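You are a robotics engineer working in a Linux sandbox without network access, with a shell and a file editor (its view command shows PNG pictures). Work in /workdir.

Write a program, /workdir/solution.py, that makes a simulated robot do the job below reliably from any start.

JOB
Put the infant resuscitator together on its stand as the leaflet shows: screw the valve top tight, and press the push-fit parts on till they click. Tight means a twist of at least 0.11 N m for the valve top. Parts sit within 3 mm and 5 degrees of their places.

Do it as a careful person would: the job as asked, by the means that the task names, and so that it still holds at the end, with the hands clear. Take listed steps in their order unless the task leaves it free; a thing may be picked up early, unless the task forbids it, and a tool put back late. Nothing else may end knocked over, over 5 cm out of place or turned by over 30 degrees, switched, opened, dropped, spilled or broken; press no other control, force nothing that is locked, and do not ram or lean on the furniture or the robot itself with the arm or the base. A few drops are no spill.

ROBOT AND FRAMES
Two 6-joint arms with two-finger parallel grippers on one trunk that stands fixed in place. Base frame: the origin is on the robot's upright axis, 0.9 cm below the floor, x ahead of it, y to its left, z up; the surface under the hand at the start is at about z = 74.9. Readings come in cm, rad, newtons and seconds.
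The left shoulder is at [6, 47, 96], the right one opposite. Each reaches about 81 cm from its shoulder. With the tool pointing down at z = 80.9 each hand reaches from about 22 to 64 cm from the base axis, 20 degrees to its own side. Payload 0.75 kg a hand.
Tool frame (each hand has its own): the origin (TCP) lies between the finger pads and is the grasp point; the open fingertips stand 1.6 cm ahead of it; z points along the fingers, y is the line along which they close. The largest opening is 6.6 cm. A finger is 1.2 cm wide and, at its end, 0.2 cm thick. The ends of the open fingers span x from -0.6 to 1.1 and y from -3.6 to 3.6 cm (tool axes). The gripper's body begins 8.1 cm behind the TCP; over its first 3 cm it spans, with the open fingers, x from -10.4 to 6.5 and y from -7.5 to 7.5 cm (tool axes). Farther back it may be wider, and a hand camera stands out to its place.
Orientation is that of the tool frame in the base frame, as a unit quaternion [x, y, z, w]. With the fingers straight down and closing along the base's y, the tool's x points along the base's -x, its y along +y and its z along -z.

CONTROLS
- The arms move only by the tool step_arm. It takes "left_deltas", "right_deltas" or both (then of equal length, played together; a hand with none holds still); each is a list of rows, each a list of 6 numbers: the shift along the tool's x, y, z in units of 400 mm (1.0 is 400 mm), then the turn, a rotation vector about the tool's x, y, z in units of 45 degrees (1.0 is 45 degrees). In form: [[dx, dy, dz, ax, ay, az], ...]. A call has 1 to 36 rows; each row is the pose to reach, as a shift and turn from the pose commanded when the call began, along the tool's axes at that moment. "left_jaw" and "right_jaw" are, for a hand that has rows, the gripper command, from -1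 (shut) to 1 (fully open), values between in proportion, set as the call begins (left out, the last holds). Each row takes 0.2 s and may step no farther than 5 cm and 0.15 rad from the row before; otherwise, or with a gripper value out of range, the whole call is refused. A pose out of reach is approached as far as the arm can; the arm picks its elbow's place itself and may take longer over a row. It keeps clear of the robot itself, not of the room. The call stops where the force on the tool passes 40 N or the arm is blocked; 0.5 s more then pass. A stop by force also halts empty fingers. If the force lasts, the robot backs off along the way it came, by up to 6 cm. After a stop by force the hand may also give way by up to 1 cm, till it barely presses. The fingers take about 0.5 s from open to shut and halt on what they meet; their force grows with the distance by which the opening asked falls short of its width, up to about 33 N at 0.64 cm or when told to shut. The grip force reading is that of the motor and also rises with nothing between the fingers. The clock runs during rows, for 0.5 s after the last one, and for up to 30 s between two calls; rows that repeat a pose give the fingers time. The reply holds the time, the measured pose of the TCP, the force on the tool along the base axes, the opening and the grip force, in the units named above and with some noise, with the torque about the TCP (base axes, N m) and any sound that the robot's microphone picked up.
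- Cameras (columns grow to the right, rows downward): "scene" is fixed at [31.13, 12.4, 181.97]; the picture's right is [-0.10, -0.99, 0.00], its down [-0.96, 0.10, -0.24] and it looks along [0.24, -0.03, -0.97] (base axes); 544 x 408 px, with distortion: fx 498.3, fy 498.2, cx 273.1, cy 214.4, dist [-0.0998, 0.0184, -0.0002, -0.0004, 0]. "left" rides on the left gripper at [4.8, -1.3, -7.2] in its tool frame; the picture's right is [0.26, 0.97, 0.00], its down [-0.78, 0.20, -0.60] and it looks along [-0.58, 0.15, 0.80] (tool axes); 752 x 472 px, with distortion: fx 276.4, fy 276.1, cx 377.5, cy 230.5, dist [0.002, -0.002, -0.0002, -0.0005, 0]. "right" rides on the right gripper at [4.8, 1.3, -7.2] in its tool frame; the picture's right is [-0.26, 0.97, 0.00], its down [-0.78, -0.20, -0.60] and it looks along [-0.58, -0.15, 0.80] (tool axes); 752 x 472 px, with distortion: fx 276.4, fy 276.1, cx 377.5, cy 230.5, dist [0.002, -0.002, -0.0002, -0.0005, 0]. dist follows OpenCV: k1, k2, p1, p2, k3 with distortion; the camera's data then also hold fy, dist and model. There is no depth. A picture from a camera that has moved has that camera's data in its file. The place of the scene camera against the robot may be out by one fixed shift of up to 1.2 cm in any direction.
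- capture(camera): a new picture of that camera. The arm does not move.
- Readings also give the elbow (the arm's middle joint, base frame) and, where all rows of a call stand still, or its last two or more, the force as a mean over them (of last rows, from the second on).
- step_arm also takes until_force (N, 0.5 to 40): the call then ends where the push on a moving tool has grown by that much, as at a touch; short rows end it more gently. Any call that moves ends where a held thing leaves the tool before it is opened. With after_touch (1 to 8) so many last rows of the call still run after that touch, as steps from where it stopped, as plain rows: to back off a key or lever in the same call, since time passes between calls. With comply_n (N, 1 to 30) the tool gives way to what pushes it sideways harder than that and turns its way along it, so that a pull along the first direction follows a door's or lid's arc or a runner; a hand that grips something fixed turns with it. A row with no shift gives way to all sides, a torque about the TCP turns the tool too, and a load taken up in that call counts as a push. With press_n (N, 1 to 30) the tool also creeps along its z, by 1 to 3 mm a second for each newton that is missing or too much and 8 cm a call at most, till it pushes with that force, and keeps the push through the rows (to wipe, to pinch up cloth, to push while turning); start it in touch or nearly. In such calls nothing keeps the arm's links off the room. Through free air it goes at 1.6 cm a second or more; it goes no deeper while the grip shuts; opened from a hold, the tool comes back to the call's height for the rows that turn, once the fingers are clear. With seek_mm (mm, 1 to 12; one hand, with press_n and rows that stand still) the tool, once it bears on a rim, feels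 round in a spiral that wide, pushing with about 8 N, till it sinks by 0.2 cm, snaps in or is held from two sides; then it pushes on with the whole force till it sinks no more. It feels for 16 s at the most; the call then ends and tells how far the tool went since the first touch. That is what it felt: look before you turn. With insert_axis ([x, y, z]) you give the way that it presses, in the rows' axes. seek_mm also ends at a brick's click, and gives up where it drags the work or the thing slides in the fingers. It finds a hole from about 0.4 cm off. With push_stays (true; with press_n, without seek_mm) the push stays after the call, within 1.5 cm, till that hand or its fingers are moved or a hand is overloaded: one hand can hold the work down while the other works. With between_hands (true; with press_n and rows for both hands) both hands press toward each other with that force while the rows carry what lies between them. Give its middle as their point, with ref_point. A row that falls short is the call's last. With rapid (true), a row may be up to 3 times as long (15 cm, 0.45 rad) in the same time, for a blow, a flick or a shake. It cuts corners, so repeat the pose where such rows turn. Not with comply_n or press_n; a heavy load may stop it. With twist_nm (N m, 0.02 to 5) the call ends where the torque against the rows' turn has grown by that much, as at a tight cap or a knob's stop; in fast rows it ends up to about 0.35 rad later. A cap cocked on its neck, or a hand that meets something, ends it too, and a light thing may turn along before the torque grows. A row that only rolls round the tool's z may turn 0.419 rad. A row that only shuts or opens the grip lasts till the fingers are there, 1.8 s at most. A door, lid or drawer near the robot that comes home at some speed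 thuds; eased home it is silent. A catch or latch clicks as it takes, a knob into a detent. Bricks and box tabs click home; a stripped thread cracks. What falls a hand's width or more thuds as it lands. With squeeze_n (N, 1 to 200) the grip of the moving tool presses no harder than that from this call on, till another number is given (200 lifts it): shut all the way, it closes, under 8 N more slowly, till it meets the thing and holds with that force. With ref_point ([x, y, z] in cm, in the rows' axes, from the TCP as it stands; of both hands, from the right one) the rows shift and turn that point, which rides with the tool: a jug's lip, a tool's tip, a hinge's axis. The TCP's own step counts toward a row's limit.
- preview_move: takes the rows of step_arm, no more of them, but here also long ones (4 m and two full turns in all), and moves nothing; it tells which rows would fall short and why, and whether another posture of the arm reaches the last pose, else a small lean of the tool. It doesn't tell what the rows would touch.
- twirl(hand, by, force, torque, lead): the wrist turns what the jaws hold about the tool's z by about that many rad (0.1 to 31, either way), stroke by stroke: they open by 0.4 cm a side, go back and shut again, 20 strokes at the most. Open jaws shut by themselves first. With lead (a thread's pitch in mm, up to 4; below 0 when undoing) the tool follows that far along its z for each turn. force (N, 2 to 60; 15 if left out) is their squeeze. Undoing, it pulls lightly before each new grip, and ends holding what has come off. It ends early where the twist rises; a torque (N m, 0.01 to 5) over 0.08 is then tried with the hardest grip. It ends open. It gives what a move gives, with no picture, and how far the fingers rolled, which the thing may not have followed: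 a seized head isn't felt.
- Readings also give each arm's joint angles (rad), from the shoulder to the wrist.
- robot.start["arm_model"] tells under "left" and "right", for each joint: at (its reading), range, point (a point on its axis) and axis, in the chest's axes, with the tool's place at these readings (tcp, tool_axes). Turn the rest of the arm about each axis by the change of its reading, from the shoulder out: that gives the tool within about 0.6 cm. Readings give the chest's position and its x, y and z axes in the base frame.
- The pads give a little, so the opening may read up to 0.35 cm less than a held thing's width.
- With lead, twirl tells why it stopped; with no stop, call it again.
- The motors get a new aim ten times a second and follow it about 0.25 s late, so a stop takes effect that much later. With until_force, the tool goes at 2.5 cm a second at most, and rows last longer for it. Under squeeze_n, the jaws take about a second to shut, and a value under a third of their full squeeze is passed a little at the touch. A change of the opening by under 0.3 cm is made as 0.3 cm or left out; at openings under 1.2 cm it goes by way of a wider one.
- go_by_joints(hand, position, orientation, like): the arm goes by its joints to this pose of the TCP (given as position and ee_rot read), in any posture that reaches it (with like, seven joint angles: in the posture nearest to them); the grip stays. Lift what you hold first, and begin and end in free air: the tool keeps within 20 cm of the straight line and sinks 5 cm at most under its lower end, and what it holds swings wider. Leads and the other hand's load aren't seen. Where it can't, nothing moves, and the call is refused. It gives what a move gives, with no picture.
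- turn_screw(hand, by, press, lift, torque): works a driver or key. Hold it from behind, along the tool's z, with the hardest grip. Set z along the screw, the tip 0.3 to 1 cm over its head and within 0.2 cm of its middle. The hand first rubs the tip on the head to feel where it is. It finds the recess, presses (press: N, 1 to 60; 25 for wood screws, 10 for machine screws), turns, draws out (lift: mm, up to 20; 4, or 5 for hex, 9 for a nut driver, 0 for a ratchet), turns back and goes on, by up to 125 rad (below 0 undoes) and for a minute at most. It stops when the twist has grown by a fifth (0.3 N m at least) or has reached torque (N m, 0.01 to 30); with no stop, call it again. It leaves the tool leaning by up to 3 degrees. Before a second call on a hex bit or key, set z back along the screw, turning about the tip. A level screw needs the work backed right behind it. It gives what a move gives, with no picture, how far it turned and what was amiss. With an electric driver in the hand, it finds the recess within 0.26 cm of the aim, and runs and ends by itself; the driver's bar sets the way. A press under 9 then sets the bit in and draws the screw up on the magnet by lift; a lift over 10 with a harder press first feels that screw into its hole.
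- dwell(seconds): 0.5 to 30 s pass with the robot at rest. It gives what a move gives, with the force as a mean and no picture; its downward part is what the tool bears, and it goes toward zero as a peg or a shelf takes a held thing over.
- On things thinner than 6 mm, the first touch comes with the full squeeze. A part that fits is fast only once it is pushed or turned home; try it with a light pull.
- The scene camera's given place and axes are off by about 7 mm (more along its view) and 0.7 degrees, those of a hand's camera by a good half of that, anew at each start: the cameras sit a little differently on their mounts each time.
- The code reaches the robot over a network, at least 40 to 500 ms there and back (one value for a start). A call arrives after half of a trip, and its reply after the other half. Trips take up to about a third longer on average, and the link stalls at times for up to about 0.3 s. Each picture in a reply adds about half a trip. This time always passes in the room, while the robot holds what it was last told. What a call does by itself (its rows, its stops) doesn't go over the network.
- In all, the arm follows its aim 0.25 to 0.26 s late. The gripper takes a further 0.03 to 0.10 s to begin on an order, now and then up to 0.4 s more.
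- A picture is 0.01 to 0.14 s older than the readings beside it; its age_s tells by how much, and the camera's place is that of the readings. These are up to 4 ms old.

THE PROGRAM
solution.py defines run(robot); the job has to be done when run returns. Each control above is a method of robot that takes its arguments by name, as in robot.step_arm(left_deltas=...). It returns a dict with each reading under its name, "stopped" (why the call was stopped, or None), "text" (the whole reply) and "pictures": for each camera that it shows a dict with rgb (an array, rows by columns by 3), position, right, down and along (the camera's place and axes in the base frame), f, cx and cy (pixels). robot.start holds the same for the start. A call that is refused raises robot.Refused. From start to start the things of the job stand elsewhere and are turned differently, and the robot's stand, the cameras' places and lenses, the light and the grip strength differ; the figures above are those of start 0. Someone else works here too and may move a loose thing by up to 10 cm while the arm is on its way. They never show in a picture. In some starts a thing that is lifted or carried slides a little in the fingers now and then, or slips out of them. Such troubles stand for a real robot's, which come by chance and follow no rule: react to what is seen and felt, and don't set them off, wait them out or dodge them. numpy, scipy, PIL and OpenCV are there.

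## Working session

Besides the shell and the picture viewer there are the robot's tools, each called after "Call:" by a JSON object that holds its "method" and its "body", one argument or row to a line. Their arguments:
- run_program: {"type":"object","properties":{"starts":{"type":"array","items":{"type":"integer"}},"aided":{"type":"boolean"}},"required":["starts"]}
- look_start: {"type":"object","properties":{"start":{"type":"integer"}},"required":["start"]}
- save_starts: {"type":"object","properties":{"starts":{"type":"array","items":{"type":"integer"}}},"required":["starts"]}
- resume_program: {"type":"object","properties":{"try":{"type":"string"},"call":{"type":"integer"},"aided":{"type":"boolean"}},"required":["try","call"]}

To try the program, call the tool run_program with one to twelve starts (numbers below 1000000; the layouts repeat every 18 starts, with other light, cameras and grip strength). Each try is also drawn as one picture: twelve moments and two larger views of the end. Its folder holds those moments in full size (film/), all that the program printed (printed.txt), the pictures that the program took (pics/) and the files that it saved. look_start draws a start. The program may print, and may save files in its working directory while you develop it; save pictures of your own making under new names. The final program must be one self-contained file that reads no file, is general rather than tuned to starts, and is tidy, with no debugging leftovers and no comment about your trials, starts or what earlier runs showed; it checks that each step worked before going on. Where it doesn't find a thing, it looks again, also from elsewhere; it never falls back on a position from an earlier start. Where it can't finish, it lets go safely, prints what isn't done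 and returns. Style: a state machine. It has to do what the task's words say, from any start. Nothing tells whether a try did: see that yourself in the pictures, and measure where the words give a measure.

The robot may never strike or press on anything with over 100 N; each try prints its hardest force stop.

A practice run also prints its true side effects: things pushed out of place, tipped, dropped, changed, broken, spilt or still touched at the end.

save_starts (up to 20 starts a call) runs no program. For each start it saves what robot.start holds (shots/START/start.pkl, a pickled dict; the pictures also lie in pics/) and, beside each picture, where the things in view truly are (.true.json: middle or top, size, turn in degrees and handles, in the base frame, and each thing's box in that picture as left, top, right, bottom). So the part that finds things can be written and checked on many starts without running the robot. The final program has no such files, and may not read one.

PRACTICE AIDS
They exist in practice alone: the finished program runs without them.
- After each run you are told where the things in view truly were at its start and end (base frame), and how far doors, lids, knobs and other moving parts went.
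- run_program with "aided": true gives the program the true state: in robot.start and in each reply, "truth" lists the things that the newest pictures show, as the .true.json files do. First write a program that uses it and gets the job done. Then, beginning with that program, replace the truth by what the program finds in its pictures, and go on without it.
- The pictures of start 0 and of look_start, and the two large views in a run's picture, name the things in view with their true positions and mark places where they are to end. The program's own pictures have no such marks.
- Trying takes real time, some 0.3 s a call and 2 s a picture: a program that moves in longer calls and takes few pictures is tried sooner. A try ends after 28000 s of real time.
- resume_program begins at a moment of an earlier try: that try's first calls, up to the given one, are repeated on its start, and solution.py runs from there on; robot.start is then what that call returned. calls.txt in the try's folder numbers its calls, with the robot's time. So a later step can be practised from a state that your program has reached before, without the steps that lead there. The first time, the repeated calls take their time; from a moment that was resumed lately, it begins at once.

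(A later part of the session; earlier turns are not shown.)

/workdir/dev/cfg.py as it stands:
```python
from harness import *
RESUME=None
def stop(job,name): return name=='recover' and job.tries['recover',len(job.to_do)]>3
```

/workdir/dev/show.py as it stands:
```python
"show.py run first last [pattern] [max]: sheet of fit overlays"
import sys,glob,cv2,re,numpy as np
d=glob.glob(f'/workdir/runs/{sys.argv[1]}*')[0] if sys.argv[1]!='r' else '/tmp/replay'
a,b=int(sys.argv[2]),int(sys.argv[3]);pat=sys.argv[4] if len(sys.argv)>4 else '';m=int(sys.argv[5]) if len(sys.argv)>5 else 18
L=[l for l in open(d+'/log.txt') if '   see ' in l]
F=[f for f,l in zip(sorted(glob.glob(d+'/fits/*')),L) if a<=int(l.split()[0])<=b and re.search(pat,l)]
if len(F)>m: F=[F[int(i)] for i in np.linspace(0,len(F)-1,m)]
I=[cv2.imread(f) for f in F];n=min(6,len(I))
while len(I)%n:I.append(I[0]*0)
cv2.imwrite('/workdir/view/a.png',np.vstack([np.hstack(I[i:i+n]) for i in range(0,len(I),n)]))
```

```bash
cd /workdir; cat src/g_search.py src/d_estimate.py
```

```text
# ---------------------------------------------------------------------------------------------
# Searching the table
# ---------------------------------------------------------------------------------------------

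CELL = 0.5
GROUND = np.stack(np.meshgrid(np.arange(15, 90, CELL), np.arange(-75, 75, CELL), 0, indexing="ij"), -1)[:, :, 0]
Guess = collections.namedtuple("Guess", "quality kind pose centre")


def square(reach, step):
    """A level grid of points round the origin."""
    return np.stack(np.meshgrid(*[np.arange(-reach, reach + step / 2, step)] * 2, 0), -1)[:, :, 0]


def peak(layer):
    return np.unravel_index(layer.argmax(), layer.shape)


class Search:
    """Looks for things anywhere on the table, in several pictures at once, and notes them in the world."""

    def __init__(self, world, pictures):
        self.world, self.pictures = world, pictures

    def overhead(self, layer_of):
        """A map of the table: the mean of what layer_of makes of each picture, where nothing is in the way."""
        total, count = 0.0, 0.01
        ground = GROUND + (self.world.floor(GROUND)[..., None] + 1) * UP
        for picture in self.pictures:
            points = put(inv(picture.pose), ground)
            shown = picture.shows(points[::2, ::2], self.world.screens(picture)).astype(np.float32)
            scale = picture.f / np.maximum(points[..., 2], 5)
            weight = cv2.erode(cv2.resize(shown, None, fx=2, fy=2), None) * scale
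            total, count = total + weight * layer_of(picture, picture.pixels(points), scale), count + weight
        return total / count

    def support(self, lines, poses, slack):
        """For each pose, how well the pictures show edges within about slack pixels of these lines on it."""
        points = np.vstack([strew(a, b, 3.5) for a, b in lines])
        farther = np.vstack([strew(a, b, 3.5) + 0.1 * unit(b - a) for a, b in lines])
        total, count = np.zeros(len(poses)), np.full(len(poses), 1.0 * len(points))
        for picture in self.pictures:
            maps = np.array([blurred(layer, slack) for layer in picture.edges_by_direction()])
            free = cv2.erode(blurred(picture.rgb.max(2), 4), np.ones((9, 9))) > 60
            for some in np.array_split(np.arange(len(poses)), len(poses) // 500 + 1):
                seen = inv(picture.pose) @ poses[some]
                at, on = (picture.pixels(p @ seen[:, :3, :3].swapaxes(1, 2) + seen[:, None, :3, 3]) for p in (points, farther))
                x, y = np.moveaxis(np.rint(at.clip(0, picture.size - 1)).astype(int), -1, 0)
                shown = picture.inside(at) & free[y, x]
                total[some] += (maps[direction((on - at)[..., ::-1] * [1, -1]), y, x] * shown).sum(1) / 255
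                count[some] += shown.sum(1)
        return total / count

    def place_lines(self, lines, xs, ys):
        """The pose on the table, roughly facing the robot, at which these lines are best borne out."""
        x, y, yaw = grid(xs, ys, np.arange(-0.7, 0.71, 0.05))
        poses = self.world.table.pose @ shift(x, y) @ spin(Z, yaw)
        x, y, yaw = grid(*[np.linspace(-1, 1, 5)] * 3)
        poses = np.concatenate(poses[self.support(lines, poses, 4).argsort()[-50:], None] @ shift(x, y) @ spin(Z, yaw / 40))
        return poses[self.support(lines, poses, 1.5).argmax()]

    def find_edge(self):
        self.world.edge = self.place_lines(np.array([[(0, -60, 0), (0, 60, 0)]]), np.arange(12, 46), 0)

    def find_leaflet(self):
        self.world.forget(LEAFLET)
        foot, top = LEAFLET.solids[0].corners[:4].reshape(2, 2, 3)
        lines = [*zip(foot, top), *(foot + share * (top - foot) for share in LEAFLET_RULES)]
        self.world.note(LEAFLET, self.place_lines(lines, np.arange(56, 101, 2), np.arange(-60, 61, 2)), 1.0)

    def find_trays(self):
        blue = self.overhead(lambda picture, pixels, _: likeness(picture.tints(pixels), TRAY.colour))
        x, y = np.mgrid[-36:37, -36:37] * CELL
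        turns = spin(Z, np.arange(0, np.pi, 0.05))
        for _ in range(3):
            mats = [(np.abs(np.dstack([x, y]) @ turn[:2, :2]) < TRAY.solids[0].corners.max(0)[:2]).all(2) for turn in turns]
            scores = np.array([cv2.filter2D(blue.astype(np.float32), -1, mat / mat.sum()) for mat in mats])
            k, i, j = peak(scores)
            if scores.max() < 0.45:
                break
            self.confirm(self.world.note(TRAY, self.world.table.pose @ shift(*GROUND[i, j]) @ turns[k], 1.0))
            blue[norm(GROUND - GROUND[i, j], axis=2) < 16] = 0

    def free(self, kind, spot):
        """Whether a part could lie there, with nothing known in its way."""
        return not kind.fit or all(
            norm((put(thing.pose, np.vstack([thing.kind.skins[0], thing.kind.centre])) - spot)[:, :2], axis=1).min() > 1
            for thing in self.world.everything if thing.kind is not TRAY)

    def spots(self, kinds):
        """For each kind the free places that have its colour and edges across each other, the most marked first."""
        def marks(picture, pixels, scale):
            edges = [sample(blurred(layer, 1.5), pixels) / np.float32(255) for layer in picture.edges_by_direction()]
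            tints, layers = picture.tints(pixels), []
            for kind in kinds:
                spread = np.array([blurred(layer, 0.5 * kind.size / CELL) for layer in edges])
                crossing = np.sqrt(np.multiply(*np.split(spread, 2))).mean(0)
                layers.append(scale * crossing * blurred(likeness(tints, kind.colour) ** 8, 0.3 * kind.size / CELL))
            return np.array(layers)

        for kind, layer in zip(kinds, self.overhead(marks) * (self.world.inland(GROUND) > 0)):
            peaks = (layer >= cv2.dilate(layer, np.ones((7, 7)))) & (layer > 0.05 * layer.max())
            spots = GROUND[peaks][(-layer[peaks]).argsort()[:30]]
            yield [spot + self.world.floor(spot) * UP for spot in spots if self.free(kind, spot)]

    def views(self, point):
        """The few pictures that show a place best, with their screens."""
        found = []
        for picture in sorted(self.pictures, key=lambda picture: norm(picture.pose[:3, 3] - point) / picture.f):
            screens = self.world.screens(picture)
            if picture.shows(put(inv(picture.pose), point + 1.5 * (AROUND + UP)), screens).mean() > 0.8:
                found.append((picture, screens))
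                if len(found) == 3:
                    break
        return found

    def scan(self, kind, rests, spot, views, reach):
        """The poses near a place that best fit the edges in the views: one for each of a few turns, the best first."""
        places = spot + square(reach, 0.15)
        places[..., 2] = self.world.floor(places) if kind.fit else self.world.table.pose[2, 3]
        scores = 0.0
        for picture, _ in views:
            back = inv(picture.pose) @ shift(*spot)
            centre = put(rests[0], kind.centre)
            pixels = picture.pixels(put(back, centre + places - spot)) - picture.pixels(put(back, centre))
            span = int(min(np.abs(pixels).max() + 2, 70))
            slid = [Outline(picture, kind, back @ pose, spacing=max(span / 10, 2)).slide(span) for pose in rests]
            scores += np.array([sample(blurred(cv2.dilate(each, None), 1.0), pixels + span) for each in slid])
        best = scores.max((1, 2))
        turns = [k for k in (-best).argsort() if best[k] >= max(np.roll(best, 2 - k)[:5].max(), 0.85 * best.max())]
        return [shift(*places[peak(scores[k])]) @ rests[k] for k in turns[:3]]

    def judge(self, kind, pose, views):
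        """How well a thing at about this pose fits the views, in shape and colour."""
        fits = []
        for picture, screens in views:
            carried = adjoint(inv(pose) @ self.world.table.pose)
            doubt = carried @ self.world.expect(picture, self.world.table)[1] @ carried.T + np.diag([0.2] * 3 + [0.04] * 3) ** 2
            fits.append(track(picture, kind, inv(picture.pose) @ pose, doubt, screens))
        return sum(fit.quality * fit.share for fit in fits) / max(sum(fit.share for fit in fits), 0.6 * len(fits))

    def confirm(self, thing):
        for picture in sorted(self.pictures, key=lambda picture: norm(picture.pose[:3, 3] - thing.centre) / picture.f):
            self.world.measure(picture, thing, strict=True)

    def guesses(self, kind, spots, thorough):
        """Where a thing may be, tried place by place until one is plainly right."""
        found = []
        for rank, spot in enumerate(spots):
            views = self.views(spot)
            misled = sum(np.exp(-norm(spot - place) / 8) for place in self.world.false_leads[kind])
            for face, rests in enumerate(kind.rests):
                unusual = face >= kind.faces
                if views and (not unusual or thorough and rank < 6):
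                    for pose in self.scan(kind, rests, spot, views, 0.7 * kind.size + 1.2):
                        quality = self.judge(kind, pose, views) - 0.08 * unusual - 0.1 * misled
                        found.append(Guess(quality, kind, pose, put(pose, kind.centre)))
                        if quality < 0.3:
                            break
            if any(guess.quality > 0.74 for guess in found):
                break
        return found

    def find(self, kinds, needed, thorough=False):
        """Notes those of the kinds that are found, each at a place of its own; thorough means on any face."""
        kinds = [kind for kind in kinds if kind not in self.world.things]
        guesses = [guess for kind, spots in zip(kinds, self.spots(kinds)) for guess in self.guesses(kind, spots, thorough)]
        guesses.sort(key=lambda guess: -guess.quality)
        best, gain = {}, np.zeros((len(kinds), len(guesses)))
        for guess in guesses[::-1]:
            place = next(i for i, other in enumerate(guesses) if norm((other.centre - guess.centre)[:2]) < 2.5)
            cell = kinds.index(guess.kind), place
            best[cell], gain[cell] = guess, max(guess.quality - 0.35, 0)
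        found = []
        for guess in filter(None, map(best.get, zip(*linear_sum_assignment(gain, maximize=True)))):
            dbg('guess', guess.kind.name, guess.quality, guess.centre, np.degrees(lean(guess.pose)))
            if guess.quality > needed:
                found.append(self.world.note(guess.kind, guess.pose, 3.0 if guess.kind is SOCKET else 0.4))
        for thing in found:
            self.confirm(thing)

    def find_stand(self):
        """The pale plate hardly shows, so the black socket is looked for first."""
        things = self.world.things
        self.find([SOCKET], 0.65)
        if SOCKET not in things:
            raise Trouble("the stand is not to be found")
        spot = things[SOCKET].pose[:3, 3]
        self.world.forget(SOCKET)
        turns = (heading(things[STAND].pose) if STAND in things else 0) + np.linspace(-np.pi / 4, np.pi / 4, 40)
        self.confirm(self.world.note(STAND, self.scan(STAND, spin(Z, turns), spot, self.views(spot), 0.5)[0], 0.3))

    def find_all(self, parts):
        """Finds these parts afresh, and whatever else stands on the table."""
        self.world.forget(TRAY, LEAFLET, *parts)
        self.find_trays()
        self.find_edge()
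        if STAND not in self.world.things:
            self.find_stand()
        self.find_leaflet()
        self.find(parts, 0.6)
        self.find(parts, 0.42, thorough=True)
        self.find_leaflet()

    def find_again(self, parts):
        """Measures parts in a single close picture; those that are not plainly where they were are sought in it."""
        fits = [self.world.measure(self.pictures[0], self.world.note(part.kind, part.pose, 0.4), strict=True)
                for part in parts]
        lost = [part.kind for part, fit in zip(parts, fits) if fit.quality < 0.62 and fit.share > 0.8]
        self.world.forget(*lost)
        self.find(lost, 0.45, thorough=True)


# ---------------------------------------------------------------------------------------------
# Where things truly are: one least-squares estimate over the arms' errors and the things' poses
# ---------------------------------------------------------------------------------------------

PLAY = np.array([1.2, 1.5, 1.5, 2.0, 2.0, 3.0]) / 1000         # what is left unexplained of a joint's angle


class Unknown:
    """Six numbers that are being estimated."""

    def __init__(self):
        self.value = np.zeros(6)


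def locate(chain):
    """The pose at the end of a chain of links, and how each unknown on the way moves it."""
    pose, effects = np.eye(4), []
    for link in chain:
        pose = link.carry(pose, effects)
    return pose, effects


@dataclass
class Offset:
    """A link that is known but for a small change between its two halves."""
    before: np.ndarray
    unknown: Unknown
    after: np.ndarray

    def carry(self, pose, effects):
        pose = pose @ self.before
        moved = pose @ change(self.unknown.value)
        pose[:3, 3] = moved[:3, 3]
        effects.append((self.unknown, adjoint(pose)))
        return moved @ self.after


@dataclass
class Posture:
    """The link from the base to a tool: the angles read, plus unknown errors, each times a factor."""
    arm: Arm
    q: np.ndarray
    errors: list

    def error(self):
        return sum(unknown.value * factor for unknown, factor in self.errors)

    def carry(self, pose, effects):
        q = self.q + self.error()
        rates = self.arm.rates(q, np.zeros(3))
        effects += [(unknown, rates * factor) for unknown, factor in self.errors]
        return pose @ self.arm.fk(q)


@dataclass
class Sighting:
    """A thing seen from a camera: root @ (change from pose) should equal target."""
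    camera: tuple
    thing: tuple
    pose: np.ndarray
    root: np.ndarray
    target: np.ndarray


class Estimate:
    """Solves for all unknowns from the latest sightings; older ones are folded into a Gaussian prior."""
    KEPT = 24

    def __init__(self):
        self.slots, self.current, self.sightings = {}, {}, []
        self.info, self.pull, self.covariance = np.zeros((0, 0)), np.zeros(0), np.zeros((0, 0))

    def new(self, owner, spread, carry_over=0.0):
        """A fresh unknown, which takes the place of the owner's last one and may take after it."""
        unknown, size = Unknown(), len(self.pull)
        self.slots[unknown] = slice(size, size + 6)
        self.info, self.pull = np.pad(self.info, (0, 6)), np.pad(self.pull, (0, 6))
        follows = np.zeros((6, size))
        if carry_over:
            follows[:, self.slots[self.current[owner]]] = carry_over * np.eye(6)
            unknown.value = carry_over * self.current[owner].value
        variance = np.square(spread) * (1 - carry_over ** 2)
        rows = np.hstack([-follows, np.eye(6)])
        self.info += rows.T / variance @ rows
        shared = follows @ self.covariance
        self.covariance = np.block([[self.covariance, shared.T], [shared, shared @ follows.T + np.diag(variance)]])
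        self.current[owner] = unknown
        return unknown

    def relative(self, camera, thing):
        """A thing's pose in a camera's frame, and how all unknowns change it, in the thing's axes."""
        (eye, moves_eye), (pose, moves_thing) = locate(camera), locate(thing)
        rates = np.zeros((6, len(self.pull)))
        for sign, effects in ((-1, moves_eye), (1, moves_thing)):
            for unknown, effect in effects:
                rates[:, self.slots[unknown]] += sign * effect
        return inv(eye) @ pose, adjoint(inv(pose)) @ rates

    def equations(self, sightings):
        values = np.concatenate([unknown.value for unknown in self.slots])
        rows, right = [], []
        for sighting in sightings:
            pose, rates = self.relative(sighting.camera, sighting.thing)
            miss = sighting.target - sighting.root @ between(sighting.pose, pose)
            trust = 1.0 if sighting is self.fresh else (1 + miss @ miss / 16) ** -0.5
            rows.append(trust * sighting.root @ rates)
            right.append(trust * miss + rows[-1] @ values)
        rows = np.vstack(rows)
        return self.info + rows.T @ rows, self.pull + rows.T @ np.concatenate(right)

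    def add(self, sighting):
        self.sightings.append(sighting)
        for self.fresh in (sighting, None):
            info, pull = self.equations(self.sightings)
            values = np.linalg.solve(info, pull)
            for unknown, slot in self.slots.items():
                unknown.value = values[slot]
        self.covariance = np.linalg.inv(info)

    def tidy(self):
        """Folds old sightings into the prior and drops the unknowns that nothing refers to any more."""
        if len(self.sightings) <= self.KEPT:
            return
        self.info, self.pull = self.equations(self.sightings[:-self.KEPT])
        self.sightings = self.sightings[-self.KEPT:]
        used = set(self.current.values())
        for sighting in self.sightings:
            used.update(unknown for unknown, _ in locate(sighting.camera)[1] + locate(sighting.thing)[1])
        keep = np.repeat([unknown in used for unknown in self.slots], 6)
        passed_on = np.linalg.solve(self.info[~keep][:, ~keep], self.info[~keep][:, keep]).T
        self.pull = self.pull[keep] - passed_on @ self.pull[~keep]
        self.info = self.info[keep][:, keep] - passed_on @ self.info[~keep][:, keep]
        self.covariance = self.covariance[keep][:, keep]
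        alive = [unknown for unknown in self.slots if unknown in used]
        self.slots = {unknown: slice(6 * i, 6 * i + 6) for i, unknown in enumerate(alive)}


class Thing:
    """Something with an estimated pose on a parent: the table, a tool or another thing."""

    def __init__(self, estimate, kind, parent, pose, spread):
        self.estimate, self.kind = estimate, kind
        self.settle(parent, pose, spread)

    def settle(self, parent, pose, spread):
        """Takes it to be at this pose on the parent, give or take the spread along the parent's axes."""
        pivot = shift(*put(pose, self.kind.centre if self.kind else np.zeros(3)))
        self.parent, self.link = parent, Offset(pivot, self.estimate.new(self, spread), inv(pivot) @ pose)

    def loosen(self, spread, parent=None):
        """It may have moved by about so much, and may now ride on something else."""
        parent = parent or self.parent
        self.settle(parent, self.pose_on(parent), spread)

    def chain(self):
        return (self.parent.chain() if self.parent else ()) + (self.link,)

    @property
    def pose(self):
        return locate(self.chain())[0]

    @property
    def centre(self):
        return put(self.pose, self.kind.centre)

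    def pose_on(self, other):
        return inv(other.pose) @ self.pose


class Tool:
    """An arm's true tool frame: the joints have fixed offsets, flex under weight, backlash and play."""

    def __init__(self, estimate, arm):
        self.estimate, self.arm = estimate, arm
        self.offsets = estimate.new((arm.side, "offsets"), [0.015, 0.015, 0.015, 0.035, 0.035, 0.035])
        self.flex = estimate.new((arm.side, "flex"), np.full(6, 0.005))
        self.backlash = estimate.new((arm.side, "backlash"), np.full(6, 0.0015))
        self.play, self.play_at = estimate.new(self, PLAY), arm.q

    def posture(self, q):
        weight = -self.arm.rates(q, put(self.arm.fk(q), [-2, 0, -11]))[2] / [1, 40, 30, 9, 9, 2]
        return Posture(self.arm, q, [(self.offsets, 1), (self.flex, weight), (self.backlash, self.arm.way),
                                     (self.play, self.nearness(q))])

    def nearness(self, q):
        return np.exp(-np.abs(q - self.play_at).max() / 0.3)

    def renew_play(self):
        if np.abs(self.arm.q - self.play_at).max() > 0.0015:
            self.play = self.estimate.new(self, PLAY, 0.93 * self.nearness(self.arm.q))
            self.play_at = self.arm.q

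    def chain(self):
        return (self.posture(self.arm.q),)

    @property
    def pose(self):
        return locate(self.chain())[0]

    @property
    def q(self):
        return self.arm.q + self.posture(self.arm.q).error()

    def as_read(self, q):
        """What the joints will read when they truly stand at q."""
        return q - self.posture(q - self.offsets.value).error()
```

```bash
cd /workdir; sed -n 303,313p src/h_job.py; cat dev/yaw.py; grep -n "valve body\|STATE" runs/030_start56/log.txt | awk -F: '{print}' | sed -n 1,400p | grep -v "^$" | cut -c1-190 | awk '/hold_body/{f=1} f' | head -70
```

```text
        hand.other.park()
        self.reach(hand, part, held, q, grip.opening)
        hand.arm.shut()
        if abs(grip.misfit(hand.arm.gap)) > 1 and self.may_try("grip again", 4):
            hand.arm.set_jaw(grip.opening)
            raise Trouble(f"the fingers have no good hold on the {self.kind.name}")
        pose = part.pose_on(hand)
        part.settle(hand, shift(y=grip.off - put(pose, grip.height * UP)[1]) @ pose, 0.5 * np.array(SLID))
        hand.line(raised(hand.pose, 5))
        if not self.holds():
            raise Trouble(f"the {self.kind.name} did not come along")
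from seen import *
run,a,b=sys.argv[1],int(sys.argv[2]),int(sys.argv[3])
S={int(l.split()[0]):l.split()[2] for l in open(f'/workdir/runs/{run}/log.txt') if ' STATE ' in l};last=None
for n,name,kw,o in each(f'/workdir/runs/{run}/log.pkl'):
    if a<=n<=b:
        if n in S:print('\n',n,S[n],end=': ')
        t=lib.truth(o);v=[(t[k]['yaw'],t[k]['tilt']) if k in t else None for k in sys.argv[4:]]
        if t and v!=last:print(v,end=' ');last=v
630:412 STATE hold_body valve top t 849 cpu 119
631:415    see left valve body q 0.60 sh 0.68 d 15 moved [-0.02 -0.12 -0.  ] err [ 0.78  0.05 -0.31] tilt 0.3/0
633:417    see left valve body q 0.58 sh 0.68 d 12 moved [ 0.05 -0.02  0.  ] err [ 0.82  0.03 -0.31] tilt 0.5/0
640:427 STATE screw valve top t 885 cpu 120
643:430    see left valve body q 0.64 sh 0.37 d 9 moved [ 0.02 -0.02 -0.01] err [ 1.32  0.07 -0.31] tilt 0.3/0
646:431    see right valve body q 0.34 sh 0.07 d 15 moved [0. 0. 0.] err [ 1.35  0.08 -0.3 ] tilt 0.4/0
654:442    dbg stroke [ 0.03 -0.07  0.44] 0.0 valve top [37.7, -3.5, 97.6] yaw -52 tilt 0 valve body [37.4, -5.5, 93.6] yaw -97 tilt 0
655:460 STATE screw valve top t 954 cpu 121
658:464    see left valve body q 0.65 sh 0.38 d 9 moved [ 0.01 -0.03 -0.01] err [ 1.39  0.14 -0.3 ] tilt 0.3/0
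661:465    see right valve body q 0.37 sh 0.12 d 15 moved [0. 0. 0.] err [ 1.39  0.16 -0.31] tilt 0.3/0
667:471    dbg stroke [0.   0.01 0.38] 0.0 valve top [37.6, -3.6, 97.4] yaw 1 tilt 0 valve body [37.3, -5.6, 93.6] yaw -97 tilt 0
668:489 STATE screw valve top t 1010 cpu 123
671:493    see left valve body q 0.64 sh 0.33 d 9 moved [ 0.04 -0.04 -0.  ] err [ 1.4   0.12 -0.31] tilt 0.6/0
674:494    see right valve body q 0.29 sh 0.12 d 15 moved [0. 0. 0.] err [ 1.39  0.12 -0.32] tilt 0.6/0
679:499    dbg stroke [0.01 0.02 0.34] 0.0 valve top [37.6, -3.6, 97.3] yaw 51 tilt 0 valve body [37.3, -5.6, 93.6] yaw -97 tilt 0
680:517 STATE screw valve top t 1063 cpu 124
683:521    see left valve body q 0.64 sh 0.35 d 9 moved [ 0.01 -0.03 -0.01] err [ 1.38  0.08 -0.31] tilt 0.6/0
686:522    see right valve body q 0.36 sh 0.10 d 14 moved [0. 0. 0.] err [ 1.37  0.08 -0.32] tilt 0.6/0
692:526    dbg stroke [-0.02  0.03  0.12] 0.0 valve top [37.5, -3.6, 97.2] yaw 102 tilt 0 valve body [37.3, -5.6, 93.6] yaw -97 tilt 0
694:545 STATE let_go valve top t 1113 cpu 125
697:549 STATE release valve top t 1122 cpu 125
700:552 STATE check valve top t 1128 cpu 125
702:553    see left valve body q 0.70 sh 0.56 d 15 moved [-0.04 -0.04 -0.  ] err [ 1.59  0.11 -0.31] tilt 0.3/0
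705:554    see right valve body q 0.24 sh 0.39 d 18 moved [0. 0. 0.] err [ 1.56  0.14 -0.31] tilt 0.1/0
708:554 STATE approach membrane ring t 1128 cpu 126
712:559 STATE pick membrane ring t 1153 cpu 127
725:570 STATE carry membrane ring t 1179 cpu 128
726:573 STATE align membrane ring t 1199 cpu 128
731:575    see left valve body q 0.51 sh 0.16 d 22 moved [ 0.05  0.02 -0.  ] err [ 1.64  0.15 -0.31] tilt 0.1/0
733:576    see left valve body q 0.53 sh 0.17 d 22 moved [ 0.01 -0.   -0.  ] err [ 1.66  0.09 -0.33] tilt 0.5/0
737:577    see right valve body q 0.22 sh 0.35 d 19 moved [0. 0. 0.] err [ 1.62  0.15 -0.33] tilt 0.3/0
741:579    see left valve body q 0.51 sh 0.20 d 22 moved [-0.01  0.   -0.  ] err [ 1.57  0.17 -0.32] tilt 0.3/0
745:580    see right valve body q 0.21 sh 0.39 d 18 moved [0. 0. 0.] err [ 1.56  0.18 -0.32] tilt 0.3/0
748:580 STATE insert membrane ring t 1204 cpu 130
764:597    see left valve body q 0.52 sh 0.22 d 22 moved [-0.02  0.01 -0.  ] err [ 1.54  0.19 -0.31] tilt 0.4/0
768:598    see right valve body q 0.20 sh 0.40 d 17 moved [0. 0. 0.] err [ 1.55  0.2  -0.31] tilt 0.3/0
772:598 STATE release membrane ring t 1228 cpu 131
775:601 STATE check membrane ring t 1236 cpu 131
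776:602    see left valve body q 0.53 sh 0.23 d 22 moved [-0.02  0.01 -0.  ] err [ 1.42  0.17 -0.31] tilt 0.3/0
780:603    see right valve body q 0.23 sh 0.22 d 22 moved [0. 0. 0.] err [ 1.43  0.16 -0.32] tilt 0.4/0
784:603 STATE approach exhaust diverter t 1236 cpu 132
791:606 STATE approach exhaust diverter t 1252 cpu 143
796:608 STATE approach exhaust diverter t 1266 cpu 151
799:610 STATE search exhaust diverter t 1278 cpu 159
842:634 STATE approach exhaust diverter t 1337 cpu 193
844:636 STATE pick exhaust diverter t 1374 cpu 193
855:647 STATE carry exhaust diverter t 1398 cpu 194
856:650 STATE align exhaust diverter t 1414 cpu 195
861:652    see left valve body q 0.57 sh 0.32 d 29 moved [-0.01 -0.01  0.01] err [ 1.53  0.06 -0.33] tilt 0.3/0
865:653    see left valve body q 0.56 sh 0.30 d 29 moved [-0.    0.    0.01] err [ 1.52  0.05 -0.33] tilt 0.2/0
870:654    see right valve body q 0.24 sh 0.40 d 19 moved [0. 0. 0.] err [ 1.49  0.09 -0.32] tilt 0.3/0
876:656    see left valve body q 0.53 sh 0.30 d 29 moved [-0. -0.  0.] err [ 1.47  0.11 -0.3 ] tilt 0.3/0
881:657    see right valve body q 0.22 sh 0.40 d 19 moved [0. 0. 0.] err [ 1.48  0.11 -0.3 ] tilt 0.4/0
885:657 STATE insert exhaust diverter t 1419 cpu 197
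898:669    see left valve body q 0.63 sh 0.28 d 29 moved [ 0.01 -0.01  0.02] err [ 1.42  0.16 -0.29] tilt 0.1/0
903:670    see right valve body q 0.25 sh 0.43 d 16 moved [0. 0. 0.] err [ 1.37  0.19 -0.3 ] tilt 0.4/0
916:675    see left valve body q 0.71 sh 0.22 d 29 moved [ 0.01 -0.01  0.  ] err [ 1.55  0.11 -0.33] tilt 0.4/0
920:676    see right valve body q 0.26 sh 0.42 d 15 moved [0. 0. 0.] err [ 1.49  0.15 -0.31] tilt 0.3/0
924:676 STATE push exhaust diverter t 1445 cpu 199
926:683 STATE release exhaust diverter t 1455 cpu 200
929:686 STATE check exhaust diverter t 1461 cpu 200
931:687    see left valve body q 0.62 sh 0.25 d 29 moved [-0.02 -0.    0.  ] err [ 1.51  0.13 -0.32] tilt 0.4/0
935:688    see right valve body q 0.26 sh 0.41 d 19 moved [0. 0. 0.] err [ 1.46  0.19 -0.31] tilt 0.4/0
939:688 STATE press_home exhaust diverter t 1461 cpu 201
951:707 STATE check exhaust diverter t 1497 cpu 201
953:709    see right valve body q 0.84 sh 0.38 d 21 moved [ 0.01 -0.03  0.  ] err [ 0.7   0.14 -0.31] tilt 0.5/0
957:709 STATE approach face mask t 1497 cpu 202
962:711 STATE pick face mask t 1506 cpu 203
968:715 STATE recover face mask t 1514 cpu 204
972:725 STATE approach face mask t 1543 cpu 204
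```

```bash
cd /workdir; cat src/e_vision.py; cat dev/harness.py | head -150
```

```text
# ---------------------------------------------------------------------------------------------
# Fitting a known shape to the edges in a picture
# ---------------------------------------------------------------------------------------------

DIRECTIONS = 12


def camera_pose(data):
    pose = shift(*data["position"])
    pose[:3, :3] = Rotation.from_matrix(np.array([data["right"], data["down"], data["along"]]).T).as_matrix()
    return pose


def direction(normals):
    return np.rint(np.arctan2(normals[..., 1], normals[..., 0]) / np.pi * DIRECTIONS).astype(int) % DIRECTIONS


def blurred(layer, width):
    return cv2.GaussianBlur(layer, (0, 0), width)


def sample(layer, pixels):
    return cv2.remap(layer, pixels.astype(np.float32), None, cv2.INTER_LINEAR)


def tint(rgb):
    """Colours as the logarithms of red over green, of blue over green and of the brightness."""
    logs = np.log(np.clip(rgb, 0, None) + 8.0)
    return np.stack([logs[..., 0] - logs[..., 1], logs[..., 2] - logs[..., 1], logs.max(-1)], -1)


def white_of(rgb):
    """The tint that a camera gives the table and the other pale things in the room."""
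    red, blue, light = tints = tint(rgb[::4, ::4]).reshape(-1, 3).T
    return np.median(tints[:, (light > np.median(light) - 0.2) & (np.abs(red) < 0.22) & (np.abs(blue + 0.1) < 0.28)], 1)


def likeness(tints, ranges):
    """1 for tints within the ranges, and ever less for those outside."""
    return np.exp(-np.square((tints - np.clip(tints, *np.transpose(ranges))) / [0.12, 0.12, 0.4]).sum(-1))


class Picture:
    """One picture, with its lens, the chain of links that led to its camera, and the arms as they stood."""

    def __init__(self, data, camera, white):
        self.data, self.camera, self.chain, self.white, self.arms = data, camera, camera.chain(), white, []
        self.rgb = np.asarray(data["rgb"], np.float32)
        self.f = data["f"]
        self.size = np.array(self.rgb.shape[1::-1])
        self.edge_maps = None

    @property
    def pose(self):
        return locate(self.chain)[0]

    def pixels(self, points):
        """Where points, given in the camera's frame, show."""
        k1, k2, p1, p2, _ = self.data["dist"]
        depth = np.maximum(points[..., 2], 0.01)
        x, y = points[..., 0] / depth, points[..., 1] / depth
        rr = np.minimum(x * x + y * y, 3.0)
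        gain = 1 + k1 * rr + k2 * rr * rr + 2 * np.clip(p1 * y + p2 * x, -0.01, 0.01)
        return np.stack([self.f * (x * gain + p2 * rr) + self.data["cx"],
                         self.data["fy"] * (y * gain + p1 * rr) + self.data["cy"]], -1)

    def inside(self, pixels):
        return ((pixels > 4) & (pixels < self.size - 5)).all(-1)

    def shows(self, points, screens):
        """Which of the points, given in the camera's frame, are in the picture and not behind a screen."""
        keep = self.inside(self.pixels(points))
        for solids, eye in screens:
            keep[keep] = visible(put(eye, points[keep]), eye[:3, 3], solids)
        return keep

    def colours(self, pixels):
        return cv2.remap(self.rgb, pixels.astype(np.float32), None, cv2.INTER_CUBIC, borderMode=cv2.BORDER_REPLICATE)

    def tints(self, pixels):
        return tint(self.colours(pixels)) - self.white

    def has_colour(self, kind, pose, screens):
        """How well the picture has a thing's colour where it would show."""
        points = kind.skins[0][::len(kind.skins[0]) // 300 + 1]
        points = put(pose, points[visible(points, inv(pose)[:3, 3], kind.solids)])
        pixels = self.pixels(points[self.shows(points, screens)])
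        if len(pixels) < 3:
            return 0.0
        return np.percentile(likeness(self.tints(pixels[None]), kind.colour), 70)

    def edges_across(self, pixels, normals, reach):
        """Along each pixel's normal: the offsets of the edges there, and how much each is to be believed."""
        offsets = np.arange(-reach - 1, reach + 1.01, 0.5)
        spots = pixels[:, None] + offsets[:, None] * normals[:, None]
        sideways = normals[:, None, ::-1] * [-1.2, 1.2]
        line = sum(self.colours(spots + k * sideways) for k in (-1, 0, 1)) / 3
        slope = 12 * norm(line[:, 2:] - line[:, :-2], axis=2) / np.sqrt(line[:, 1:-1].mean(2).clip(0) + 30)
        left, middle, right = slope[:, :-2], slope[:, 1:-1], slope[:, 2:]
        peak = (middle > left) & (middle >= right)
        strength = middle * peak
        belief = strength ** 2 / (strength ** 2 + 100) * (0.4 + 0.6 * strength / (strength.max(1)[:, None] + 1e-6))
        return offsets[2:-2] + 0.25 * peak * (right - left) / np.maximum(2 * middle - left - right, 1e-6), belief

    def edges_by_direction(self):
        """For each of a few directions, how much of an edge each pixel has across it, from 0 to 255."""
        if self.edge_maps is None:
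            smooth = blurred(self.rgb, 0.8)
            gain = 1.5 / np.sqrt(smooth.mean(2, keepdims=True) + 30)
            gx, gy = cv2.Sobel(smooth, -1, 1, 0) * gain, cv2.Sobel(smooth, -1, 0, 1) * gain
            xx, xy, yy = (gx * gx).sum(2), (gx * gy).sum(2), (gy * gy).sum(2)
            total = xx + yy + 1e-6
            strength = 255 * np.sqrt(total) / (np.sqrt(total) + 6)
            shares = (0.5 + (np.cos(t) * (xx - yy) / 2 + np.sin(t) * xy) / total
                      for t in np.linspace(0, 2 * np.pi, DIRECTIONS, endpoint=False, dtype=np.float32))
            self.edge_maps = np.array([(cv2.pow(share, 5) * strength).astype(np.uint8) for share in shares])
        return self.edge_maps


class Outline:
    """The edges of a shape as a picture should show them, if the shape has this pose in the camera's frame.

    Screens are whatever else may hide it: pairs of solids and the camera's pose in their frame.
    """

    def __init__(self, picture, kind, pose, screens=(), spacing=2.0):
        self.picture, self.pose = picture, pose
        eye = inv(pose)[:3, 3]
        step = spacing * norm(eye - kind.centre) / picture.f
        points, ways, rim = (np.concatenate(a) for a in zip(*(solid.edges(eye, step) for solid in kind.solids)))
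        keep = visible(points, eye, kind.solids)
        whole = keep.sum()
        keep[keep] = picture.shows(put(pose, points[keep]), screens)
        self.share = keep.sum() / max(whole, 1)
        self.points, rim = points[keep], rim[keep]
        self.pixels = picture.pixels(put(pose, self.points))
        self.normals = unit(picture.pixels(put(pose, self.points + 0.01 * ways[keep])) - self.pixels)[:, ::-1] * [1, -1]
        i, j = cKDTree(self.pixels).query_pairs(2.6, output_type="ndarray").T
        beside = np.abs(((self.pixels[i] - self.pixels[j]) * self.normals[i]).sum(1)) > 0.45
        beside &= np.abs((self.normals[i] * self.normals[j]).sum(1)) > 0.9
        crowded = np.isin(np.arange(len(rim)), np.r_[i[beside], j[beside]])
        self.weights = np.where(crowded, np.where(rim, 0.4, 0.025), np.where(rim, 1.0, 0.5))
        self.enough = self.weights.sum() > 6

    def rates(self):
        """How far each point moves across its edge, in pixels, as the pose changes."""
        moved = [self.picture.pixels(put(self.pose @ change(1e-4 * six), self.points)) for six in np.eye(6)]
        return ((np.array(moved) - self.pixels) * self.normals).sum(2).T * 1e4

    def slide(self, reach):
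        """How well the outline lies on edges for each shift in the picture of up to reach pixels."""
        side = 2 * reach + 1
        score = np.zeros((side, side), np.float32)
        if not self.enough:
            return score
        maps = self.picture.edges_by_direction()
        pixels = np.rint(self.pixels).astype(int)
        low, high = pixels.min(0) - reach, pixels.max(0) + reach + 1
        first, last = low.clip(0), np.minimum(high, self.picture.size)
        maps = np.pad(maps[:, first[1]:last[1], first[0]:last[0]],
                      [(0, 0)] + [(first[k] - low[k], high[k] - last[k]) for k in (1, 0)])
        for (x, y), way, weight in zip(pixels - low - reach, direction(self.normals), self.weights.astype(np.float32)):
            score += weight * maps[way, y:y + side, x:x + side]
        return score / (255 * float(self.weights.sum()))


@dataclass
class Fit:
    """A pose in the camera's frame, the share of its edges that were found, and the equations they give."""
    pose: np.ndarray
    quality: float = 0.0
    share: float = 0.0
    info: np.ndarray = None
    pull: np.ndarray = None

    @property
    def seen(self):
        return self.quality > 0.38


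def swung(picture, kind, pose, pixels):
    """The pose, swung round the camera so that the thing shows so many pixels farther on."""
    centre = put(pose, kind.centre)
    moved = centre + np.r_[pixels, 0] * centre[2] / picture.f
    return change(np.r_[0, 0, 0, np.cross(unit(centre), unit(moved))]) @ pose


def snap(picture, kind, pose, expected, doubt, screens, widths=(2.5, 1.5, 1.0, 0.7)):
    """Draws a pose onto the nearest edges, in ever narrower bands; doubt is the covariance of the expected pose."""
    prior = np.linalg.inv(doubt)
    for width in widths:
        outline = Outline(picture, kind, pose, screens)
        if not outline.enough:
            return Fit(pose, share=outline.share)
        offsets, belief = picture.edges_across(outline.pixels, outline.normals, np.ceil(2 * width + 1))
        rates, step, rows = outline.rates(), np.zeros(6), np.arange(len(offsets))
        weights = outline.weights / outline.weights.sum()
        worth = min(outline.weights.sum() / 3, 24) / (0.5 * width) ** 2
        astray = between(expected, pose)
        for _ in range(5):
            misses = offsets - (rates @ step)[:, None]
            likely = belief * np.exp(-0.5 * (misses / width) ** 2)
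            best = likely.argmax(1)
            found = weights * likely[rows, best]
            info, pull = worth * (rates.T * found) @ rates, worth * (rates.T * found) @ misses[rows, best]
            more = np.linalg.solve(info + prior / width ** 2, pull - prior / width ** 2 @ (astray + step))
            step += more
        pose = pose @ change(step)
    colour = picture.has_colour(kind, pose, screens) if kind.colour else 1.0
    return Fit(pose, colour * found.sum(), outline.share, info, pull - info @ more)


def track(picture, kind, expected, doubt, screens):
    """The best fit near an expected pose, searching as widely as the doubt about it asks for."""
    outline = Outline(picture, kind, expected, screens, 3.0)
    if not outline.enough:
        return Fit(expected, share=outline.share)
    rates = outline.rates()
    blur = np.sqrt(((rates @ doubt) * rates).sum(1).max())
    fits = [snap(picture, kind, expected, expected, doubt, screens, (2.5, 1.5, 1.0, 0.7) if blur > 1.2 else (1.2, 0.7))]
    if not kind.round and doubt[5, 5] > 0.03 ** 2:
        turns = fits[0].pose @ spin(Z, np.arange(-1, 1.01, 0.1) * min(3 * np.sqrt(doubt[5, 5]), 0.6))
        start = max(turns, key=lambda pose: Outline(picture, kind, pose, screens, 4.0).slide(1).max())
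        fits.append(snap(picture, kind, start, expected, doubt, screens, (4.0, 2.5, 1.5, 1.0, 0.7)))
    if blur > 1.5:
        reach = int(min(3 * blur + 1, 70))
        y, x = np.mgrid[-reach:reach + 1, -reach:reach + 1]
        score = blurred(outline.slide(reach), 0.8) * (1 - 0.15 * (x * x + y * y) / reach ** 2)
        for _ in range(3):
            best = np.unravel_index(score.argmax(), score.shape)
            start = swung(picture, kind, expected, [x[best], y[best]])
            fits.append(snap(picture, kind, start, expected, doubt, screens, (4.0, 2.5, 1.5, 1.0, 0.7)))
            score[np.hypot(x - x[best], y - y[best]) < 5] = 0
            if max(fit.quality for fit in fits) > 0.6:
                break
    return max((fit for fit in fits if fit.share > 0.6 * outline.share), key=lambda fit: fit.quality,
               default=Fit(expected, share=outline.share))


def as_sighting(fit, picture, kind, chain):
    """A fit's equations, weakened by what soft edges and small faults of the shape leave in doubt."""
    radius = kind.solids[0].size
    sight = kind.centre - inv(fit.pose)[:3, 3]
    depth = sight * np.hypot(max(0.25, norm(sight) / 60) * norm(sight) / picture.f, kind.rough) / radius
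    floor = np.diag([kind.rough ** 2] * 3 + [(kind.rough / kind.size) ** 2] * 3)
    floor[:3, :3] += np.outer(depth, depth)
    about = adjoint(shift(*kind.centre))
    weaken = np.linalg.inv(np.eye(6) + fit.info @ about @ floor @ about.T)
    root = np.linalg.cholesky(weaken @ fit.info + 1e-4 * np.eye(6))
    return Sighting(picture.chain, chain, fit.pose, root.T, np.linalg.solve(root, weaken @ fit.pull))
"""dev wrapper: records calls, checkpoints states, logs errors against truth. Config in /workdir/dev/cfg.py"""
import main, lib, pickle, os, time, glob, traceback, importlib
from main import *
np.set_printoptions(precision=2,suppress=True,linewidth=220)
NAMES={'stand':'resuscitator stand','bag':'resuscitator bag','leaflet':'resuscitator leaflet'}
KINDS={k.name:k for k in vars(main).values() if isinstance(k,Kind)}
Kind.__reduce__=lambda s:(kind_named,(s.name,))
def kind_named(n): return KINDS[n]
Link.__getstate__=lambda s:{k:(v if k!='reply' else {a:b for a,b in v.items() if a!='pictures'}) for k,v in s.__dict__.items() if k!='robot'}
class G: truth={};f=None;rec=None;pic=0;t0=0;job=None;k=0
def log(*a): print(G.rec.n-1,*a,file=G.f,flush=True)
main.print=lambda *a:(log('PRINT',*a),print(*a))
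main.dbg=lambda *a:log('   dbg',*[np.round(x,2) if isinstance(x,float) else x for x in a])
main.truth=lambda k:(lambda t:t and '%s %s yaw %d tilt %d'%(k.name,t['centre'],t['yaw'],t['tilt']))(tr(k))
def tcentre(kind,t): return np.array([{'valve body':2,'exhaust diverter':.55}.get(kind.name,0),0,t['size'][2]/2])
def tr(kind): return G.truth.get(NAMES.get(kind.name,kind.name))
def truepose(kind,t):
    R=spin(Z,np.radians(t['yaw'])+{'exhaust diverter':np.pi,'leaflet':np.pi/2}.get(kind.name,0))@spin(Y,np.radians(t['tilt']))
    return shift(*t['centre'])@R@shift(*-tcentre(kind,t))
def overlay(pic,kind,pose,screens,text,size=240):
    o=Outline(pic,kind,pose,screens,3.);cc=put(pose,kind.centre);c=pic.pixels(cc);h=max(kind.size*pic.f/max(cc[2],3)*1.15,16)
    im,M=lib.crop((255*(pic.rgb/255)**.75).astype(np.uint8),c,h,size)
    for p,w in zip(o.pixels@M[:,:2].T+M[:,2],o.weights): cv2.circle(im,tuple(int(v) for v in np.rint(p*8)),6,(255,0,255) if w>.3 else (255,255,0),-1,cv2.LINE_AA,3)
    if pic.camera.parent: im=im[::-1,::-1].copy()
    im[:14]//=3;cv2.putText(im,text,(2,11),0,.4,(255,255,255),1,cv2.LINE_AA);return im
_pic=Link.picture
def picture(self,camera):
    o=self.robot.capture(camera=camera);self.listen(o)
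    if o.get('heard'):log('  !! heard in capture',o['heard'])
    for n,t in lib.truth(o).items():
        old=G.truth.get(n);j=G.job;k=KINDS.get({v:k for k,v in NAMES.items()}.get(n,n));T=j and j.things.get(k)
        if old and norm(np.subtract(t['centre'],old['centre']))>1 and not (T and k is j.kind and T.parent is not j.world.table): log('  !! MOVED',n,old['centre'],t['centre'],t.get('tilt'))
    G.truth.update(lib.truth(o));o['pictures'][camera].update(cam=camera,n=G.rec.n-1);return o['pictures'][camera]
Link.picture=picture
_measure=World.measure
_track=main.track
def track(*a,**k): G.last=a[:5];return _track(*a,**k)
main.track=track
def measure(self,pic,thing,*a,**k):
    c0=thing.centre;fit=_measure(self,pic,thing,*a,**k);t=tr(thing.kind);P=thing.pose
    if fit.share>0.02:
        _,shape,exp,doubt,scr=G.last
        pickle.dump(dict(n=pic.data['n'],cam=pic.data['cam'],white=pic.white,kind=thing.kind.name,squash=None if shape is thing.kind else shape.solids[0].place,exp=exp,doubt=doubt,scr=[(next((k.name for k in KINDS.values() if k.solids is s),s),e) for s,e in scr],pose=fit.pose,q=fit.quality,share=fit.share,err=t and put(P,tcentre(thing.kind,t))-t['centre'],state=G.state,held=thing.parent in self.hands,loose=thing.parent is self.table),G.seen);G.seen.flush()
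        log('   see',pic.data['cam'],thing.kind.name,'q %.2f sh %.2f d %.0f'%(fit.quality,fit.share,norm(fit.pose[:3,3])),'moved',thing.centre-c0,*(('err',put(P,tcentre(thing.kind,t))-t['centre'],'tilt %.1f/%d'%(np.degrees(lean(P)),t['tilt'])) if t else ('tilt %.1f'%np.degrees(lean(P)),)))
        G.k+=1;cv2.imwrite('fits/%04d_%04d.jpg'%(G.rec.n-1,G.k),overlay(pic,thing.kind,fit.pose,self.screens(pic,thing),'%d %s %s %.2f'%(G.rec.n-1,pic.data['cam'][0],thing.kind.name,fit.quality))[...,::-1])
    return fit
World.measure=measure
_call=Link.call
def call(self,name,**kw):
    o=_call(self,name,**kw)
    x=[l for l in o['text'].split('\n') if not l.startswith(('left_','right_','chest','time','right joints','left joints','stops so'))]
    if x:log('  !!',x)
    return o
Link.call=call
_jaw=Arm.set_jaw
def set_jaw(self,*a,**k):
    _jaw(self,*a,**k);log('   jaw',self.side,a,'gap',self.gap,'force',self.grip_force)
Arm.set_jaw=set_jaw
_follow=Arm.follow
def follow(self,path,pace=1.,free=True,**k):
    q=self.q.copy();_follow(self,path,pace,free,**k)
    if free: print(self.side=='left' and 1 or 0,*q,*path[-1],*self.aim,*self.q,*self.urge,file=open('moves.txt','a'))
Arm.follow=follow
_line=Hand.line
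def line(self,pose,*a,**k):
    r=_line(self,pose,*a,**k);log('   line',self.side,'miss',put(self.pose,TIP)-put(pose,TIP),'q',self.q,'dq',np.round(1000*(self.q-self.arm.ik(pose,self.q)),1),'lean %.0f'%np.degrees(np.pi-lean(pose)));return r
Hand.line=line
_step=Job.step
def step(self,state):
    n=G.rec.n-1;G.state=name=state.__name__
    log('STATE',name,self.kind.name if self.to_do else '','t %.0f cpu %.0f'%(self.link.reply['time_s'],time.process_time()-G.t0))
    pickle.dump((self,name,G.truth),open('ck/%04d_%s.pkl'%(n,name),'wb'))
    if G.cfg.stop(self,name): return None
    return _step(self,state)
Job.step=step
_note=World.note
def note(self,kind,pose,spread):
    new=kind not in self.things;T=_note(self,kind,pose,spread);t=tr(kind)
    if new: log('   found',kind.name,T.centre,'tilt %.0f'%np.degrees(lean(pose)),*(('true',t['centre'],t['tilt']) if t else ()))
    return T
World.note=note
def run(robot,resume=None,rec=None):
    import cfg;G.cfg=cfg;G.t0=time.process_time()
    for d in('fits','ck'):os.makedirs(d,exist_ok=True)
    G.f=open('log.txt','w');G.seen=open('seen.pkl','wb');G.rec=robot=rec or lib.Rec(robot)
    try:
        if resume or robot.start['time_s']>0:
            r,n,*nm=resume or cfg.RESUME
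            job,name,G.truth=pickle.load(open(sorted(glob.glob(f'/workdir/runs/{r}*/ck/{n:04d}_{nm[0] if nm else ""}*.pkl'),key=os.path.getmtime)[0],'rb'));job.link.robot=robot;robot.n=n+1;G.job=job
            job.run(getattr(job,getattr(cfg,'STATE',None) or name))
        else:
            G.truth=lib.truth(robot.start);G.job=job=Job(robot);job.run(job.survey)
    except Exception:
        log(traceback.format_exc());print(traceback.format_exc()[-150:])
    log('END cpu %.0f'%(time.process_time()-G.t0))
```

```bash
cd /workdir; grep "valve body q\|STATE" runs/030_start56/log.txt | cut -c1-150 | awk '/STATE release valve body/{f=1} /STATE screw/{f=0} f' | head -70; cd dev; python yaw.py 030_start56 280 430 "valve body"; python show.py 030_start56 290 712 "valve body" 30
```

```text
315 STATE release valve body t 652 cpu 103
318 STATE check valve body t 659 cpu 104
319    see right valve body q 0.72 sh 0.93 d 22 moved [ 0.04  0.03 -0.08] err [ 0.66  0.11 -0.44] tilt 0.6/0
320    see left valve body q 0.47 sh 0.92 d 15 moved [-0.08 -0.07  0.04] err [ 0.61  0.07 -0.42] tilt 0.5/0
320 STATE approach lip valve t 659 cpu 104
324 STATE pick lip valve t 676 cpu 105
333 STATE carry lip valve t 699 cpu 106
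336 STATE align lip valve t 718 cpu 107
338    see left valve body q 0.61 sh 0.94 d 27 moved [0.01 0.01 0.02] err [ 0.67  0.09 -0.42] tilt 0.2/0
339    see left valve body q 0.62 sh 0.93 d 27 moved [0.   0.   0.01] err [ 0.66  0.1  -0.42] tilt 0.2/0
340    see right valve body q 0.66 sh 0.83 d 16 moved [0.01 0.03 0.02] err [ 0.68  0.18 -0.35] tilt 0.3/0
342    see left valve body q 0.54 sh 0.98 d 27 moved [-0.   -0.    0.01] err [ 0.68  0.18 -0.34] tilt 0.3/0
343    see right valve body q 0.66 sh 0.83 d 15 moved [0.   0.01 0.  ] err [ 0.68  0.19 -0.34] tilt 0.3/0
343 STATE insert lip valve t 722 cpu 109
360    see left valve body q 0.60 sh 0.85 d 27 moved [-0.01 -0.03  0.01] err [ 0.76  0.03 -0.33] tilt 0.0/0
361    see right valve body q 0.63 sh 0.81 d 14 moved [0.01 0.01 0.01] err [ 0.72  0.08 -0.31] tilt 0.2/0
361 STATE release lip valve t 745 cpu 110
364 STATE check lip valve t 752 cpu 110
365    see left valve body q 0.59 sh 0.85 d 27 moved [-0.02 -0.   -0.  ] err [ 0.71  0.17 -0.32] tilt 0.2/0
366    see right valve body q 0.70 sh 0.95 d 18 moved [0.01 0.02 0.02] err [ 0.73  0.15 -0.33] tilt 0.1/0
366 STATE approach valve top t 752 cpu 111
369 STATE pick valve top t 768 cpu 113
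378 STATE carry valve top t 794 cpu 115
381 STATE align valve top t 812 cpu 115
383    see left valve body q 0.56 sh 0.85 d 28 moved [-0.01 -0.    0.01] err [ 0.73  0.14 -0.33] tilt 0.1/0
384    see left valve body q 0.58 sh 0.89 d 28 moved [ 0.01 -0.01  0.01] err [ 0.74  0.13 -0.33] tilt 0.1/0
385    see right valve body q 0.69 sh 0.83 d 17 moved [0.01 0.02 0.01] err [ 0.69  0.17 -0.31] tilt 0.1/0
387    see left valve body q 0.56 sh 0.90 d 28 moved [ 0.   -0.    0.01] err [ 0.69  0.17 -0.3 ] tilt 0.1/0
388    see right valve body q 0.68 sh 0.78 d 16 moved [0.01 0.   0.  ] err [ 0.69  0.18 -0.29] tilt 0.1/0
388 STATE insert valve top t 817 cpu 117
403    see left valve body q 0.63 sh 0.59 d 28 moved [0.01 0.   0.  ] err [ 0.66  0.16 -0.3 ] tilt 0.2/0
404    see right valve body q 0.74 sh 0.43 d 14 moved [ 0.  0. -0.] err [ 0.64  0.17 -0.3 ] tilt 0.1/0
406    see left valve body q 0.64 sh 0.57 d 28 moved [0.01 0.   0.  ] err [ 0.67  0.16 -0.3 ] tilt 0.2/0
407    see right valve body q 0.73 sh 0.43 d 14 moved [ 0.  0. -0.] err [ 0.64  0.17 -0.3 ] tilt 0.1/0
407 STATE steady valve top t 838 cpu 119
412 STATE hold_body valve top t 849 cpu 119
415    see left valve body q 0.60 sh 0.68 d 15 moved [-0.02 -0.12 -0.  ] err [ 0.78  0.05 -0.31] tilt 0.3/0
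417    see left valve body q 0.58 sh 0.68 d 12 moved [ 0.05 -0.02  0.  ] err [ 0.82  0.03 -0.31] tilt 0.5/0
[(-97.0, 1)] 
 284 insert: [(-97.0, 0)] [(-97.0, 1)] [(-97.0, 0)] [(-97.0, 1)] [(-97.0, 0)] [(-97.0, 1)] [(-97.0, 0)] [(-97.0, 1)] [(-97.0, 0)] 
 309 push: 
 315 release: 
 318 check: 
 320 approach: 
 324 pick: 
 333 carry: 
 336 align: 
 343 insert: 
 361 release: 
 364 check: 
 366 approach: 
 369 pick: 
 378 carry: 
 381 align: 
 388 insert: 
 407 steady: 
 412 hold_body: 
 427 screw: 
```

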